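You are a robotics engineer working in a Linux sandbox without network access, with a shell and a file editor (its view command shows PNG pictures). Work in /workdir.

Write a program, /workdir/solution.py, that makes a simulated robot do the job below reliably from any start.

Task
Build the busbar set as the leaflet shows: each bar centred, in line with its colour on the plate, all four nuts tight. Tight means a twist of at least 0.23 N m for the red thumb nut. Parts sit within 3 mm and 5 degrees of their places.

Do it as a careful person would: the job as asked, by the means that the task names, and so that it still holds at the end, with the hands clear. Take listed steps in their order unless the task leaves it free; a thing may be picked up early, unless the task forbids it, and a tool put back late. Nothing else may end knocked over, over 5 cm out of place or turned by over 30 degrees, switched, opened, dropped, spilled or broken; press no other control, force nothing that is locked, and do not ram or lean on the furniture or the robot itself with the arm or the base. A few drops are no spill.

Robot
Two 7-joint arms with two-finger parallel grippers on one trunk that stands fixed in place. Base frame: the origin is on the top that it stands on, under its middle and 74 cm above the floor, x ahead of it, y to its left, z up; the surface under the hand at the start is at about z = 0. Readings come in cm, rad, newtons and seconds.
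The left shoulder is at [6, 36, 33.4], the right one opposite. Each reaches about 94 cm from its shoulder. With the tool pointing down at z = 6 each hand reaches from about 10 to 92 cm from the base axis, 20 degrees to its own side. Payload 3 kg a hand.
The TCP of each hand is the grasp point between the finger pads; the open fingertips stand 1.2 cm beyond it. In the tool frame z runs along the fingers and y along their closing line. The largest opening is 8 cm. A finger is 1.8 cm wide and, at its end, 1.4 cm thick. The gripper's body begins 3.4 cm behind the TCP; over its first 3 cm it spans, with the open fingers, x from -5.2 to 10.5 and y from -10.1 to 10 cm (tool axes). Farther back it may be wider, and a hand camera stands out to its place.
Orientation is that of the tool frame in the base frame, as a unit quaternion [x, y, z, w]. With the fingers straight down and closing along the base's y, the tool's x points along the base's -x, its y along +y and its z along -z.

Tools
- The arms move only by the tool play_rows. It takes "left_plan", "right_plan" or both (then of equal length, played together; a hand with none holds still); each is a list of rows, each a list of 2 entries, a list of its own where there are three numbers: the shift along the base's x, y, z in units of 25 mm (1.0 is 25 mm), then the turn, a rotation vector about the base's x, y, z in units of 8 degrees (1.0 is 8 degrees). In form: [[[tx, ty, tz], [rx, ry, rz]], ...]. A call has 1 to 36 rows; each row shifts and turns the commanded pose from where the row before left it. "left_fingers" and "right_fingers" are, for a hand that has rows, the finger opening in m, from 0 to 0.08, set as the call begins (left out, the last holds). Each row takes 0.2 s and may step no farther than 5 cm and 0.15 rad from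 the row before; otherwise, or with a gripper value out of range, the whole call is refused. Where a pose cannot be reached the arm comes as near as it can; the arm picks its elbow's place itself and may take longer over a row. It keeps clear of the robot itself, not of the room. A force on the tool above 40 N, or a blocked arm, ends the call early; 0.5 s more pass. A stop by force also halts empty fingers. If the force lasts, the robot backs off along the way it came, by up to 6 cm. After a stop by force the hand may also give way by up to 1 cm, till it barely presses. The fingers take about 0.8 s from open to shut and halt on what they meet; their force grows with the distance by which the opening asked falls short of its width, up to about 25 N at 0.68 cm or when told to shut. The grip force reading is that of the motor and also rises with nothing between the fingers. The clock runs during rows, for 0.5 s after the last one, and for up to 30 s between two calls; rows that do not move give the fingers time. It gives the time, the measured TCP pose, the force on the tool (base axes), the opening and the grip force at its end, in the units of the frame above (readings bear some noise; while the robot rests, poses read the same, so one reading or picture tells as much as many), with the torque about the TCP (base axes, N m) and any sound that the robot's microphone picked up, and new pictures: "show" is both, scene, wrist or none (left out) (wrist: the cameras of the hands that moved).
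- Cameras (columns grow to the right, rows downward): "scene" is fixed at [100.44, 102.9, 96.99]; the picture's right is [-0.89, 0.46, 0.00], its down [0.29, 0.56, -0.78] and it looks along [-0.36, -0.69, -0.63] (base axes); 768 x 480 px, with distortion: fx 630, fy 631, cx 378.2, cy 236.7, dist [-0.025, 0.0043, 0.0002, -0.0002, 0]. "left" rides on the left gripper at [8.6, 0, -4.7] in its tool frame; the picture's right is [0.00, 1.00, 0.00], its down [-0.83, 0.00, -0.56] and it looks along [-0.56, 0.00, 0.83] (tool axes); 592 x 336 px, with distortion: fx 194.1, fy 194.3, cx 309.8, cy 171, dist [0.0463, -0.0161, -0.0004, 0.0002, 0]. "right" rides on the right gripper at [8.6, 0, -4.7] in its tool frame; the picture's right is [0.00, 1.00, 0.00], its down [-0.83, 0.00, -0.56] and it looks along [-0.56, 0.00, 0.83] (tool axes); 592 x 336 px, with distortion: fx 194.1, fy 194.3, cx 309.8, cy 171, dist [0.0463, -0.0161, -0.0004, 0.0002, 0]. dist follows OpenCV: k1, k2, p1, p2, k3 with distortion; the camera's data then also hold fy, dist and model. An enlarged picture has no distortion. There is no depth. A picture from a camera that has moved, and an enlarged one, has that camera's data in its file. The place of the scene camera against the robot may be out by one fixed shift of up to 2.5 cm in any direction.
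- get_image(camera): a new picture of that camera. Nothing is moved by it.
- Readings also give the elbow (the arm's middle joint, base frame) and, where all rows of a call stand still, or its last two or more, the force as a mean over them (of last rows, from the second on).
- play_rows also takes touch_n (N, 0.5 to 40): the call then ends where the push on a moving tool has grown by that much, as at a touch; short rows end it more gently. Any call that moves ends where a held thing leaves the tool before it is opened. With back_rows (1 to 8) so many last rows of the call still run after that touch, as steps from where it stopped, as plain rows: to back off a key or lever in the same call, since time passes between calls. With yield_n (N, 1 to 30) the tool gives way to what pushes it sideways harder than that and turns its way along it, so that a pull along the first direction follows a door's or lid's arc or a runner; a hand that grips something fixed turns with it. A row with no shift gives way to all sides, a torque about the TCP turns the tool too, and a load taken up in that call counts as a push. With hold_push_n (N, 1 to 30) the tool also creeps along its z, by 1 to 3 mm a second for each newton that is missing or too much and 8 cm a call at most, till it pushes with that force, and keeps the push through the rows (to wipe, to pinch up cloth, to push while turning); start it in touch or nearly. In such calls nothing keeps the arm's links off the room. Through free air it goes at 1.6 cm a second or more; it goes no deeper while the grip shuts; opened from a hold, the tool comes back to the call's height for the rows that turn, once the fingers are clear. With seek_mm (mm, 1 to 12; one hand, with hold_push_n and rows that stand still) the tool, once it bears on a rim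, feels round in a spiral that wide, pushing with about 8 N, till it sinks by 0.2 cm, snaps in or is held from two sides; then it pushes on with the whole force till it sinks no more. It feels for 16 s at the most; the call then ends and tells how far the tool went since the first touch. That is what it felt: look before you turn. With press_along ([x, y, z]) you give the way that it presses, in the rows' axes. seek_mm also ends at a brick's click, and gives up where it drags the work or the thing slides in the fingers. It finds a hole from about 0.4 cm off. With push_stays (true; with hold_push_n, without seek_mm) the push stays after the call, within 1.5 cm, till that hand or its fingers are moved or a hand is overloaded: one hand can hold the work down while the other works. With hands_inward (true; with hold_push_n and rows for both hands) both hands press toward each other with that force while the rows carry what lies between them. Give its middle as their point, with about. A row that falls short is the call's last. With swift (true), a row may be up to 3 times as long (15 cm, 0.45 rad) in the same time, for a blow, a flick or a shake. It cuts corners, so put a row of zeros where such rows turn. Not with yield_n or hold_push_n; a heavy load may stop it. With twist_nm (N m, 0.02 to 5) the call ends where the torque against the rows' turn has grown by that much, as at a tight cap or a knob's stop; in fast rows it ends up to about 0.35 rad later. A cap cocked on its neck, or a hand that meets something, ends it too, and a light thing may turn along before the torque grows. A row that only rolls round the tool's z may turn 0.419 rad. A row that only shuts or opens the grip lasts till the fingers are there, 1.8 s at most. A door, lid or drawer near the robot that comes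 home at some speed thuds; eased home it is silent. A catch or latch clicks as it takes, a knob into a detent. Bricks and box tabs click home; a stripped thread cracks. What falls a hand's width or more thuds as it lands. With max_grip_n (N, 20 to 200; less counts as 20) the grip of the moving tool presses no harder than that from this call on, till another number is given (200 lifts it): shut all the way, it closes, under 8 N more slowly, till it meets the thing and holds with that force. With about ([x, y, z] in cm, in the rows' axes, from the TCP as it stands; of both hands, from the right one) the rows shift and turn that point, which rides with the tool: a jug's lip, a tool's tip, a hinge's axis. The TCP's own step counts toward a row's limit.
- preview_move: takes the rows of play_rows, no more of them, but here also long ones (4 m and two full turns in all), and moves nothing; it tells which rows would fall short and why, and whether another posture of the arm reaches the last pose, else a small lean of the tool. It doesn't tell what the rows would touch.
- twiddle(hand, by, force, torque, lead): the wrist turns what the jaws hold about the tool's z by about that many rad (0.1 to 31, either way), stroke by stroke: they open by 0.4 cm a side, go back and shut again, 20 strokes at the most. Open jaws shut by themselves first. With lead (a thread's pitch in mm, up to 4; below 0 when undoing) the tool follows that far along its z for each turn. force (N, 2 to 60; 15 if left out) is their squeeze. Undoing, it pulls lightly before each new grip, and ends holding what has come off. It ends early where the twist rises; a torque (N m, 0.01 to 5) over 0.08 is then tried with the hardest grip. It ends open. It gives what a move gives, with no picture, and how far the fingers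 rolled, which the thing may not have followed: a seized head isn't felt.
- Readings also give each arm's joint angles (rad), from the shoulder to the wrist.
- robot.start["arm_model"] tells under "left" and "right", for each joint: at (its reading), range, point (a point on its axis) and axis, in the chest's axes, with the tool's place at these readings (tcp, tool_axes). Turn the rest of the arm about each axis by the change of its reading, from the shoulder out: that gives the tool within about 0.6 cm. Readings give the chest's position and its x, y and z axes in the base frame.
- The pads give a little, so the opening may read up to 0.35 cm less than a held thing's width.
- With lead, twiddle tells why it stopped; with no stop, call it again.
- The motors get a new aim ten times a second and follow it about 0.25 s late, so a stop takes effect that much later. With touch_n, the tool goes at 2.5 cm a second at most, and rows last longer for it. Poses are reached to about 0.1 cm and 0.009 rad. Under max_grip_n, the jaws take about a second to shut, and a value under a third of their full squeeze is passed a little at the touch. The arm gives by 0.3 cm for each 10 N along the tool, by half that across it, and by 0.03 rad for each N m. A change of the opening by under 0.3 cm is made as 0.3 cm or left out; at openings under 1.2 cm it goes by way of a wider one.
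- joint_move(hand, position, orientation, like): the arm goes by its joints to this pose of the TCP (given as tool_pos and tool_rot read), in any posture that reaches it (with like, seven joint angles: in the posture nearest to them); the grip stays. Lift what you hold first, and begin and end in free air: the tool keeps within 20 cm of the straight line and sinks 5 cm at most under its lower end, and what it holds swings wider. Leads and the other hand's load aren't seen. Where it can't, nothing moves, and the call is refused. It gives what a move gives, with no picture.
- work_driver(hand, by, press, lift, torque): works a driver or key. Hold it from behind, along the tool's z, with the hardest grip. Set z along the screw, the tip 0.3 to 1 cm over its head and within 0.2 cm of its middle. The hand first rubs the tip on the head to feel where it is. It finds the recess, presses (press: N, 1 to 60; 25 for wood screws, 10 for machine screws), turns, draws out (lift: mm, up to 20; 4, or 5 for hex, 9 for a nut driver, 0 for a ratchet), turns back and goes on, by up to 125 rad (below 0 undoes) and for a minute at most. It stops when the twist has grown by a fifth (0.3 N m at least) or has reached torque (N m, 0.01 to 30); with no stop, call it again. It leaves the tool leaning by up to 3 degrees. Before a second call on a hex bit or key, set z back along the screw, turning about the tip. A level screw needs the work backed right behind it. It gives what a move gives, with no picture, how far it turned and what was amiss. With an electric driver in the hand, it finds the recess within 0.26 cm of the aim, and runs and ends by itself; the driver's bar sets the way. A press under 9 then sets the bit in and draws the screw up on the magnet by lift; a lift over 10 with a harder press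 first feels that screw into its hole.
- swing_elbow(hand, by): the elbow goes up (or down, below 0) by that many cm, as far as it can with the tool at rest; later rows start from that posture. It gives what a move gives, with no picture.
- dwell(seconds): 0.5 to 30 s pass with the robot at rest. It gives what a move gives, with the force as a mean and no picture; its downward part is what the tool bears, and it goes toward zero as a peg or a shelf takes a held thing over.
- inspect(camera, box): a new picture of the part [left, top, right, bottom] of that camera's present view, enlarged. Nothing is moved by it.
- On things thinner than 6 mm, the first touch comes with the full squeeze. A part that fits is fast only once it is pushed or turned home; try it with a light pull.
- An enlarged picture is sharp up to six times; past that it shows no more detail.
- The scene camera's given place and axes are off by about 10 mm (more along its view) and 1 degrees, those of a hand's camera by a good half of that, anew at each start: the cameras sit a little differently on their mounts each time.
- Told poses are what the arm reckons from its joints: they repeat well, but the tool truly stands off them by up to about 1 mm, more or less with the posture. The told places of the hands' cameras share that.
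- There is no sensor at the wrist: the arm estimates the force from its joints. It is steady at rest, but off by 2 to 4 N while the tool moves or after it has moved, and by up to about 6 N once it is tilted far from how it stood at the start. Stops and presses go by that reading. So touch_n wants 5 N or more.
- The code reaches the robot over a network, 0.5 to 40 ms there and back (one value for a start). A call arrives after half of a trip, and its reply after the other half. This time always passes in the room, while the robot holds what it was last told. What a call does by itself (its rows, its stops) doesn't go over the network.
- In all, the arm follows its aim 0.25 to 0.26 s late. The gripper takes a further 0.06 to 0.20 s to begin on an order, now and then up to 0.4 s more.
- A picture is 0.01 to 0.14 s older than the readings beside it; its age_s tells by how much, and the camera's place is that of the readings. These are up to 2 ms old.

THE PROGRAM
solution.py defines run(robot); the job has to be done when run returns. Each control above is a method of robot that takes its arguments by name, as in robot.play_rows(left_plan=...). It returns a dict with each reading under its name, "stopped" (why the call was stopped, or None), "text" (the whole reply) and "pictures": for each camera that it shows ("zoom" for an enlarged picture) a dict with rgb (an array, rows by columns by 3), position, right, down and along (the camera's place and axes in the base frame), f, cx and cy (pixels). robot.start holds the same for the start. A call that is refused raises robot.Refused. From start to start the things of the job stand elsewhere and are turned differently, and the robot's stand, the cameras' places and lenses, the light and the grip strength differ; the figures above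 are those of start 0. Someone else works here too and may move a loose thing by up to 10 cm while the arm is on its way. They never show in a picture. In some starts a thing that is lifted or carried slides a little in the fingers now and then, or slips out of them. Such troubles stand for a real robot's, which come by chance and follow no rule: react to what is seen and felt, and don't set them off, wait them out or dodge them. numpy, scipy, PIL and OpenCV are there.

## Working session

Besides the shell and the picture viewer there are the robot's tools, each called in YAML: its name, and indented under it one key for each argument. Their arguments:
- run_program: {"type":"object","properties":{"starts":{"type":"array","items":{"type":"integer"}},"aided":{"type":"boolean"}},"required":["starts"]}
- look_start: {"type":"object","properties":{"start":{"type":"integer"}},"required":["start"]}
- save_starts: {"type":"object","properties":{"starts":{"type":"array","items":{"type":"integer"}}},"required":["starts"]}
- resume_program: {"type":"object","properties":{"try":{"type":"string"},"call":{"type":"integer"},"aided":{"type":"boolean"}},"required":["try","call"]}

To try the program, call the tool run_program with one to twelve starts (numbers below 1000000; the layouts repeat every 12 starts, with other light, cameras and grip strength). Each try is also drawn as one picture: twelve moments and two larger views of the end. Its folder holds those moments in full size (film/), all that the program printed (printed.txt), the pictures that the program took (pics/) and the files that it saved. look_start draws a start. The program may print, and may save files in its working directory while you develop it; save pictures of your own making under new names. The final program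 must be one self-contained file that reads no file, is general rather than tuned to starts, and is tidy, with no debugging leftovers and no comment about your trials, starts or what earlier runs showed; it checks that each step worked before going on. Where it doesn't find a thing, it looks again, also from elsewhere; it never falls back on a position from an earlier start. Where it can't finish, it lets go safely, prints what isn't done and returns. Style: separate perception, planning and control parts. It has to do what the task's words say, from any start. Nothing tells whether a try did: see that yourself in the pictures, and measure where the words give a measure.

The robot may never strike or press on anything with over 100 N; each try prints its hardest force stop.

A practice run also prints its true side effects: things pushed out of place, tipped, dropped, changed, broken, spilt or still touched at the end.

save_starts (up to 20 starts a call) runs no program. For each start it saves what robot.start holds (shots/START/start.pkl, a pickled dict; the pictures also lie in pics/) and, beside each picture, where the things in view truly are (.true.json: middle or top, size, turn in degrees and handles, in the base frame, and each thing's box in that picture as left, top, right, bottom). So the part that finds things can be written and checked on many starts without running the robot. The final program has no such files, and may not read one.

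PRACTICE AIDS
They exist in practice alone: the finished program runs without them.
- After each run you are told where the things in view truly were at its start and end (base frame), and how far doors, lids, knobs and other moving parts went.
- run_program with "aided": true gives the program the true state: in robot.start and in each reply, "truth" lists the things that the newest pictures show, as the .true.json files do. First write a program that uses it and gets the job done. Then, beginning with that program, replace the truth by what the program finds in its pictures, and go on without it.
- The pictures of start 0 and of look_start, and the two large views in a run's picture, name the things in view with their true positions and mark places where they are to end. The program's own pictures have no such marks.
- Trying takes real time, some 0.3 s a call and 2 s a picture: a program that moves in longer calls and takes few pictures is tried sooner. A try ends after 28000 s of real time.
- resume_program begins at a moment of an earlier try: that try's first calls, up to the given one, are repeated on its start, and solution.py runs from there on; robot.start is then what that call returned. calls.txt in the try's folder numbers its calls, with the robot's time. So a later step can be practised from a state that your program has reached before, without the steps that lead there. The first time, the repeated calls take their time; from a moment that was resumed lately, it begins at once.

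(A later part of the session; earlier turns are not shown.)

View /workdir/tmp/m.png

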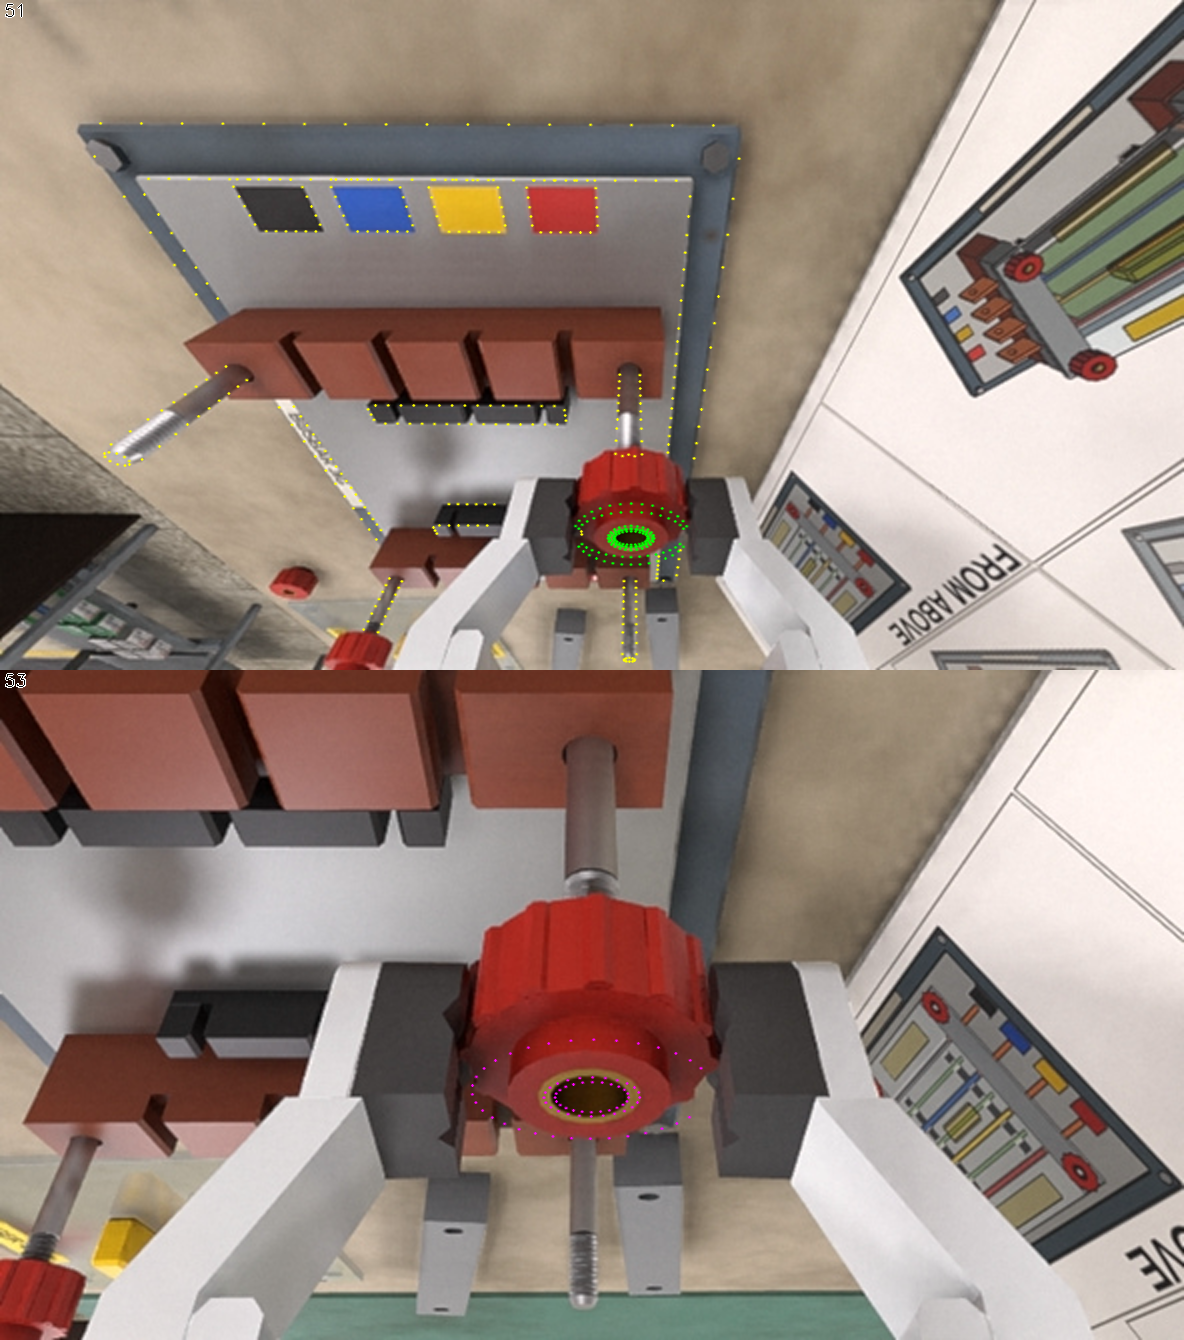

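```bash
cd /workdir && wc -l src/*.py && cat src/a_geometry.py
```

```text
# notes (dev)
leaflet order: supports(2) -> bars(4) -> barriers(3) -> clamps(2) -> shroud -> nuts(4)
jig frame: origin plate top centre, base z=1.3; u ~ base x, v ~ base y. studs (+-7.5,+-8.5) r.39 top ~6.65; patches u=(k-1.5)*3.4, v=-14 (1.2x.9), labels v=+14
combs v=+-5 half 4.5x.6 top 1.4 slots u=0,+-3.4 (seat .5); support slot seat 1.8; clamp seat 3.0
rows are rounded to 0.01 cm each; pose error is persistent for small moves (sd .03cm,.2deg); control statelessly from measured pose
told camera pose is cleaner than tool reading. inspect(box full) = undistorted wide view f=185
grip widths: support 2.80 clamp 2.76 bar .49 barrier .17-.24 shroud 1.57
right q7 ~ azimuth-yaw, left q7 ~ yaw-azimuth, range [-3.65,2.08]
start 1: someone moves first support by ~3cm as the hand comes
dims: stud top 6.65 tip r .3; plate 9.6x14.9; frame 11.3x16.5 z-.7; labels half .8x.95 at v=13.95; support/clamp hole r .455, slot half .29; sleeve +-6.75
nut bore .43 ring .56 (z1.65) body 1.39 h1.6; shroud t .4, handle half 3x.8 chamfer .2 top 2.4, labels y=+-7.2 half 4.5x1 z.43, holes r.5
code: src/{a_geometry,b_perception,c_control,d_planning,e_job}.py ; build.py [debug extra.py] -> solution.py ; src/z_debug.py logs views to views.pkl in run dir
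leaflet: leans 29.5 deg, ~41.5 wide, foot >=4.8 from rear studs (hand clears at nut height by ~1); clamps near it in layouts 4,6,8 -> grip at x=-5.3. tmp/leaf.pkl has per-layout plane; tmp/vw.py RUN n n.. draws views to tmp/m.png
  362 src/a_geometry.py
  455 src/b_perception.py
  223 src/c_control.py
  242 src/d_planning.py
  485 src/e_job.py
   98 src/z_debug.py
 1865 total
"""Builds the busbar set of the leaflet on its jig.

Parts of this file: geometry (poses and part models), perception (edge models fitted to the hand
cameras' pictures), control (arm moves), planning (seats and grasps) and the job itself.
Lengths are in cm and angles in degrees, but for twists (6-vectors), whose turn is in rad.
"""
import itertools
from collections import namedtuple

import cv2
import numpy as np
from scipy.optimize import least_squares
from scipy.spatial.transform import Rotation

# ======================================================================================
# Geometry
# ======================================================================================

X, Y, Z = np.eye(3)


def pose(xyz=(0, 0, 0), yaw=0.0, pitch=0.0, roll=0.0):
    """A 4 x 4 pose."""
    return frame(xyz, Rotation.from_euler("ZYX", [yaw, pitch, roll], degrees=True).as_matrix())


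def frame(xyz, axes):
    result = np.eye(4)
    result[:3, :3], result[:3, 3] = axes, xyz
    return result


def inverse(p):
    return frame(-p[:3, :3].T @ p[:3, 3], p[:3, :3].T)


def twist(v):
    return frame(v[:3], Rotation.from_rotvec(v[3:]).as_matrix())


def untwist(p):
    return np.r_[p[:3, 3], Rotation.from_matrix(p[:3, :3]).as_rotvec()]


def spread(xyz, degrees):
    """Six uncertainties or ranges, as a twist."""
    return np.r_[xyz, np.radians(degrees)].astype(float)


def carry(p, points):
    return np.asarray(points, float) @ p[:3, :3].T + p[:3, 3]


def raised(p, dz):
    return pose((0, 0, dz)) @ p


def backed(tool, distance):
    return tool @ pose(-distance * Z)


def gap(a, b):
    """Distance and angle between two poses."""
    d = untwist(inverse(a) @ b)
    return np.linalg.norm(d[:3]), np.degrees(np.linalg.norm(d[3:]))


def heading(p):
    return np.degrees(np.arctan2(p[1, 0], p[0, 0]))


def wrap(angle, period=360.0):
    return (angle + period / 2) % period - period / 2


def unit(v):
    return v / np.maximum(np.linalg.norm(v, axis=-1, keepdims=True), 1e-9)


Box = namedtuple("Box", "pose half")


def box_between(low, high):
    low, high = np.minimum(low, high), np.maximum(low, high)
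    return Box(pose((low + high) / 2), (high - low) / 2)


def placed_boxes(boxes, p, margin=0.0):
    return [Box(p @ b.pose, b.half + margin) for b in boxes]


def hidden(points, eye, boxes):
    """Which points have one of the boxes between them and the eye."""
    result = np.zeros(len(points), bool)
    for box in boxes:
        into = inverse(box.pose)
        start = carry(into, points)
        ray = carry(into, eye) - start
        ray[np.abs(ray) < 1e-9] = 1e-9
        a, b = (-box.half - start) / ray, (box.half - start) / ray
        enter, leave = np.minimum(a, b).max(1), np.maximum(a, b).min(1)
        result |= (enter < leave) & (leave > 0) & (enter < 1)
    return result


def separation(a, b):
    """How far apart two boxes are at least; below zero they overlap."""
    axes_a, axes_b = a.pose[:3, :3].T, b.pose[:3, :3].T
    crossed = np.cross(axes_a[:, None], axes_b[None]).reshape(-1, 3)
    axes = np.vstack([axes_a, axes_b, unit(crossed[np.linalg.norm(crossed, axis=1) > 0.05])])
    apart = np.abs(axes @ (a.pose[:3, 3] - b.pose[:3, 3]))
    return (apart - np.abs(axes @ axes_a.T) @ a.half - np.abs(axes @ axes_b.T) @ b.half).max()


def clearance(boxes, obstacles):
    near = [(a, b) for a in boxes for b in obstacles
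            if np.linalg.norm(a.pose[:3, 3] - b.pose[:3, 3])
            < np.linalg.norm(a.half) + np.linalg.norm(b.half) + 3]
    return min([separation(a, b) for a, b in near] + [3.0])


class Shape:
    """A part's model: points along its edges and in its slots' openings, and boxes for what is opaque
    (solids), what is coloured (paint) and what a hand can run into (bulk).

    The frame has its origin in the middle of the underside, x along the length and z up.
    """

    def __init__(self, name, size):
        self.name, self.size, self.middle = name, np.array(size, float), pose(size[2] / 2 * Z)
        self.edges = np.zeros((0, 13))      # point, direction, two face normals, weight
        self.posts, self.solids, self.paint, self.slots = [], [], [], []
        self.bulk = [Box(self.middle, self.size / 2)]

    def line(self, a, b, face, other_face=None, weight=1.0, spacing=0.4):
        a, b = np.array(a, float), np.array(b, float)
        count = max(3, round(np.linalg.norm(b - a) / spacing))
        along = (np.arange(count)[:, None] + 0.75) / (count + 0.5)
        rest = np.r_[unit(b - a), unit(face), unit(face if other_face is None else other_face), weight]
        self.edges = np.vstack([self.edges, np.c_[a + along * (b - a), np.tile(rest, (count, 1))]])

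    def ring(self, centre, radius, normal=Z, weight=1.0, count=16):
        first = np.cross(normal, X) if abs(normal[0]) < 0.5 else np.cross(normal, Y)
        angle = np.arange(count)[:, None] * 2 * np.pi / count
        out = np.cos(angle) * first + np.sin(angle) * np.cross(normal, first)
        rest = np.tile(np.r_[normal, normal, weight], (count, 1))
        self.edges = np.vstack([self.edges, np.c_[centre + radius * out, np.cross(normal, out), rest]])

    def rectangle(self, centre, half_x, half_y, weight=1.0, spacing=0.4):
        """The outline of a flat mark that faces up."""
        for side in (-1, 1):
            self.line(centre + side * half_y * Y - half_x * X, centre + side * half_y * Y + half_x * X,
                      Z, None, weight, spacing)
            self.line(centre + side * half_x * X - half_y * Y, centre + side * half_x * X + half_y * Y,
                      Z, None, weight, spacing)

    def block(self, low, high, weights=(1, 1, 1), spacing=0.4):
        """A solid box with its twelve edges; the weights are for the edges along x, y and z."""
        box = box_between(low, high)
        self.solids.append(box)
        for axis, weight in enumerate(weights):
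            along, first, second = np.roll(np.eye(3), -axis, axis=0)
            for a, b in itertools.product((-first, first), (-second, second)) if weight else ():
                middle = box.pose[:3, 3] + (a + b) * box.half
                self.line(middle - along * box.half, middle + along * box.half, a, b, weight, spacing)
        return box

    def colour(self, name, low, high):
        self.paint.append((name, box_between(low, high)))

    def rolled(self, angle):
        """A roll about the long axis through the part's middle."""
        return self.middle @ pose(roll=angle) @ inverse(self.middle)

    def outline(self, eye):
        """Points, directions and weights of the edges that an eye (in this frame) can see."""
        sight = unit(eye - self.edges[:, :3])
        facing = np.maximum((sight * self.edges[:, 6:9]).sum(1), (sight * self.edges[:, 9:12]).sum(1))
        rows = [self.edges[facing > 0.12][:, [0, 1, 2, 3, 4, 5, 12]]]
        for x, y, radius, low, high in self.posts:
            to_eye = eye[:2] - (x, y)
            distance = np.linalg.norm(to_eye)
            if distance < 1.5 * radius:
                continue
            heights = np.linspace(low, high, max(3, round((high - low) / 0.35)))
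            for side in (-1, 1):
                angle = np.arctan2(to_eye[1], to_eye[0]) + side * np.arccos(radius / distance)
                foot = (x + radius * np.cos(angle), y + radius * np.sin(angle), 0)
                rows.append(np.c_[foot + heights[:, None] * Z, np.tile([0, 0, 1, 1], (len(heights), 1))])
        rows = np.vstack(rows)
        rows = rows[~hidden(rows[:, :3], eye, placed_boxes(self.solids, np.eye(4), -0.04))]
        return rows[:, :3], rows[:, 3:6], rows[:, 6]

    def swatches(self, eye):
        """Colour names and points on the coloured faces that an eye (in this frame) can see."""
        names, points = [], []
        for name, box in self.paint:
            centre = box.pose[:3, 3]
            for axis in range(3):
                face = centre + np.eye(3)[axis] * box.half * np.sign(eye[axis] - centre[axis])
                if box.half[axis - 1] * box.half[axis - 2] == 0 or \
                        unit(eye - face)[axis] * np.sign(eye[axis] - centre[axis]) < 0.3:
                    continue
                counts = np.where(np.arange(3) == axis, 1, np.clip(np.round(box.half * 1.6), 1, 12))
                steps = [(np.arange(n) + 0.5) / n * 2 - 1 for n in counts]
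                grid = face + np.array(list(itertools.product(*steps))) * box.half
                points.append(grid)
                names += [name] * len(grid)
        return np.array(names), np.vstack(points) if points else np.zeros((0, 3))


# The set's measures. Heights on the jig count from the top of its plate.
PLATE_HEIGHT = 1.3
PITCH = 3.4
LANES = (np.arange(4) - 1.5) * PITCH
STUD_X, STUD_Y, STUD_TOP = 7.5, 8.5, 6.65
STUDS = [(a * STUD_X, b * STUD_Y) for b in (-1, 1) for a in (-1, 1)]
PATCH_Y = -14.0
BAR_COLOURS = ("red", "yellow", "blue", "black")
BAR_SEAT, BARRIER_SEAT, CLAMP_SEAT, SHROUD_SEAT, NUT_SEAT = 1.8, 0.5, 3.0, 5.0, 5.4
THREAD_TOP, THREAD_PITCH, RIBS = 6.1, 0.125, 12
RACK_SEAT = 0.8
FINGERTIP = 1.2
TABLE = box_between((-100, -100, -10), (100, 100, 0))


def jig_shape():
    jig = Shape("jig", (22.6, 33.0, 0))
    jig.rectangle(np.zeros(3), 9.6, 14.9, spacing=0.7)
    jig.rectangle(-0.7 * Z, 11.3, 16.5, weight=0.3, spacing=1.4)
    jig.solids.append(box_between((-9.6, -14.9, -1.3), (9.6, 14.9, 0)))
    for x in LANES:
        for y, half_x, half_y in ((PATCH_Y, 1.2, 0.9), (13.95, 0.8, 0.95)):
            jig.rectangle(np.array([x, y, 0]), half_x, half_y)
            jig.colour("mark", (x - half_x, y - half_y, 0), (x + half_x, y + half_y, 0))
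    for y in (-5, 5):
        jig.block((-4.5, y - 0.6, 0), (4.5, y + 0.6, 1.4), (0.6, 0.6, 0), spacing=0.6)
        jig.colour("black", (-4.5, y - 0.6, 1.4), (4.5, y + 0.6, 1.4))
    for x, y in STUDS:
        jig.posts += [(x, y, 0.385, 0.4, 5.0), (x, y, 0.396, 5.4, 6.4)]
        jig.ring(np.array([x, y, STUD_TOP]), 0.3, weight=0.5, count=10)
        jig.solids.append(box_between((x - 0.3, y - 0.3, 0), (x + 0.3, y + 0.3, STUD_TOP)))
    jig.bulk = jig.solids + [box_between((-11.3, -16.5, -1.3), (11.3, 16.5, -0.7))]
    return jig


def beam_shape(name, height, colour, slots_up):
    """A support or a clamp: a beam with a hole at each end and four slots across it."""
    beam = Shape(name, (17.6, 2.8, height))
    beam.block((-8.8, -1.4, 0), (8.8, 1.4, height), (1, 2, 1))
    beam.colour(colour, (-8.8, -1.4, 0), (8.8, 1.4, height))
    up, mouth = (Z, height) if slots_up else (-Z, 0.0)
    for side in (-1, 1):
        beam.ring(np.array([side * STUD_X, 0, height]), 0.455, weight=2)
        beam.ring(np.array([side * STUD_X, 0, 0]), 0.455, -Z, weight=2)
        for x in LANES:
            beam.slots += [np.r_[x, side * y, mouth, up] for y in (0.25, 0.65, 1.05)]
            beam.slots += [np.r_[x, side * 1.4, mouth - depth * up[2], side * Y] for depth in (0.25, 0.55)]
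            lip = np.array([x + side * 0.29, 0, mouth]) - 0.1 * up
            beam.line(lip - 1.4 * Y, lip + 1.4 * Y, up - side * X, -side * X, weight=0.5)
            for wall in (-1, 1):
                lip = np.array([x + side * 0.29, wall * 1.4, mouth])
                beam.line(lip - 0.1 * up, lip - 0.8 * up, wall * Y, weight=0.5)
    return beam


def bar_shape(colour):
    bar = Shape(colour + " bar", (26.0, 0.5, 2.0))
    bar.block((-13, -0.255, 0), (13, 0.255, 2.0), (1, 2, 1))
    for name, start, end in ((colour, -6.75, 6.75), ("copper", -13, -6.75), ("copper", 6.75, 13)):
        bar.colour(name, (start, -0.255, 0), (end, 0.255, 2.0))
    for x, side in itertools.product((-6.75, 6.75), (-1, 1)):
        bar.line((x, -0.2, 1 + side), (x, 0.2, 1 + side), side * Z, weight=5)
        bar.line((x, side * 0.255, 0), (x, side * 0.255, 2), side * Y, weight=2)
    return bar


def barrier_shape():
    barrier = Shape("barrier", (13.2, 0.3, 4.5))
    barrier.block((-6.6, -0.155, 0), (6.6, 0.155, 4.5), (1, 3, 1), spacing=0.3)
    barrier.colour("green", (-6.6, -0.155, 0), (6.6, 0.155, 4.5))
    return barrier


def shroud_shape():
    shroud = Shape("shroud", (20.4, 17.6, 2.4))
    shroud.rectangle(0.38 * Z, 10.2, 8.8, weight=0.2, spacing=1.0)
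    shroud.solids.append(box_between((-3, -0.8, 0.4), (3, 0.8, 2.2)))
    shroud.bulk = shroud.solids + [box_between((-10.2, -8.8, 0), (10.2, 8.8, 0.4))]
    shroud.colour("yellow", (-2.8, -0.6, 2.4), (2.8, 0.6, 2.4))
    for side in (-1, 1):
        shroud.rectangle(np.array([0, side * 7.2, 0.43]), 4.5, 1.0)
        shroud.colour("yellow", (-4.5, side * 6.2, 0.43), (4.5, side * 8.2, 0.43))
        shroud.line((-2.7, side * 0.8, 2.2), (2.7, side * 0.8, 2.2), Z + side * Y, weight=0.7)
        shroud.line((side * 3, -0.6, 2.2), (side * 3, 0.6, 2.2), Z + side * X, weight=0.7)
        for end in (-1, 1):
            shroud.ring(np.array([end * STUD_Y, side * STUD_X, 0.38]), 0.5, weight=0.2, count=12)
    return shroud


def nut_shape():
    nut = Shape("nut", (2.9, 2.9, 1.6))
    for face, normal in ((1.6, Z), (0.0, -Z)):
        nut.ring(face * Z + 0.04 * normal, 0.43, normal, count=24)
        nut.ring(face * Z + 0.04 * normal, 0.56, normal, count=24)
        nut.ring(face * Z, 1.4, normal, weight=0.4, count=36)
    nut.solids.append(box_between((-1.0, -1.0, 0), (1.0, 1.0, 1.6)))
    for out, across in ((X, Y), (-X, Y), (Y, X), (-Y, X)):
        nut.colour("red", 0.65 * out - 0.6 * across, 1.3 * out + 0.6 * across + 1.6 * Z)
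    return nut


def leaflet_shape():
    """The leaflet's board, which leans back towards +y, with its ruled lines."""
    leaflet = Shape("leaflet", (41.6, 0, 0))
    board = pose(roll=60.5)
    lines = [((-20.8, y), (20.8, y)) for y in (0.7, 10.15, 18.8, 27.3)]
    lines += [((x, 0.7), (x, 27.3)) for x in (-20.8, 0, 20.8)]
    lines += [((x, 1.7), (x, 8.65)) for x in (5.05, 15.05)] + [((5.05, y), (15.05, y)) for y in (1.7, 8.65)]
    for a, b in lines:
        leaflet.line(carry(board, (*a, 0)), carry(board, (*b, 0)), board[:3, 2], spacing=1.0,
                     weight=3 if 5 < a[0] < 16 else 1)
    leaflet.solids = leaflet.bulk = [Box(board @ pose((0, 16, -3)), np.array([20.8, 16, 3]))]
    return leaflet


def rack_shape():
    """The rack in which the bars and barriers stand; they run along its x."""
    rack = Shape("rack", (13.0, 30.0, 1.6))
    rack.block((-6.5, -15, 0), (6.5, 15, RACK_SEAT))
    for x in (-5, 5):
        rack.block((x - 0.8, -15, 0), (x + 0.8, 15, 1.6))
    rack.bulk = rack.solids
    return rack


def column_shape():
    """The foot of an arm, with the room that the robot keeps round it."""
    column = Shape("column", (24.0, 24.0, 45.0))
    column.bulk = [Box(pose(22.5 * Z, yaw), np.array([12.0, 5.0, 22.5])) for yaw in (0, 45, 90, 135)]
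    return column


JIG, LEAFLET, RACK, COLUMN = jig_shape(), leaflet_shape(), rack_shape(), column_shape()
SUPPORT = beam_shape("support", 2.6, "brown", True)
CLAMP = beam_shape("clamp", 2.0, "grey", False)
BARS = {colour: bar_shape(colour) for colour in BAR_COLOURS}
BARRIER, SHROUD, NUT = barrier_shape(), shroud_shape(), nut_shape()


def finger_boxes(opening):
    """The two fingers in the tool's frame: the tip of each, and its thicker root."""
    inner = opening / 2
    return [box_between((-half_x, side * (inner + near), top), (half_x, side * (inner + far), end))
            for side in (-1, 1)
            for half_x, near, far, top, end in ((0.95, 0.0, 1.45, -0.7, FINGERTIP), (1.1, 0.3, 2.7, -5.0, -0.7))]


def hand_boxes(opening):
    """The fingers, the rail that they run on, and the wrist with its camera."""
    return finger_boxes(opening) + [box_between((-2.8, -10.3, -12), (2.8, 10.3, -3.5)),
                                    box_between((-5.3, -2.4, -12), (11.0, 2.4, -4.2))]
```

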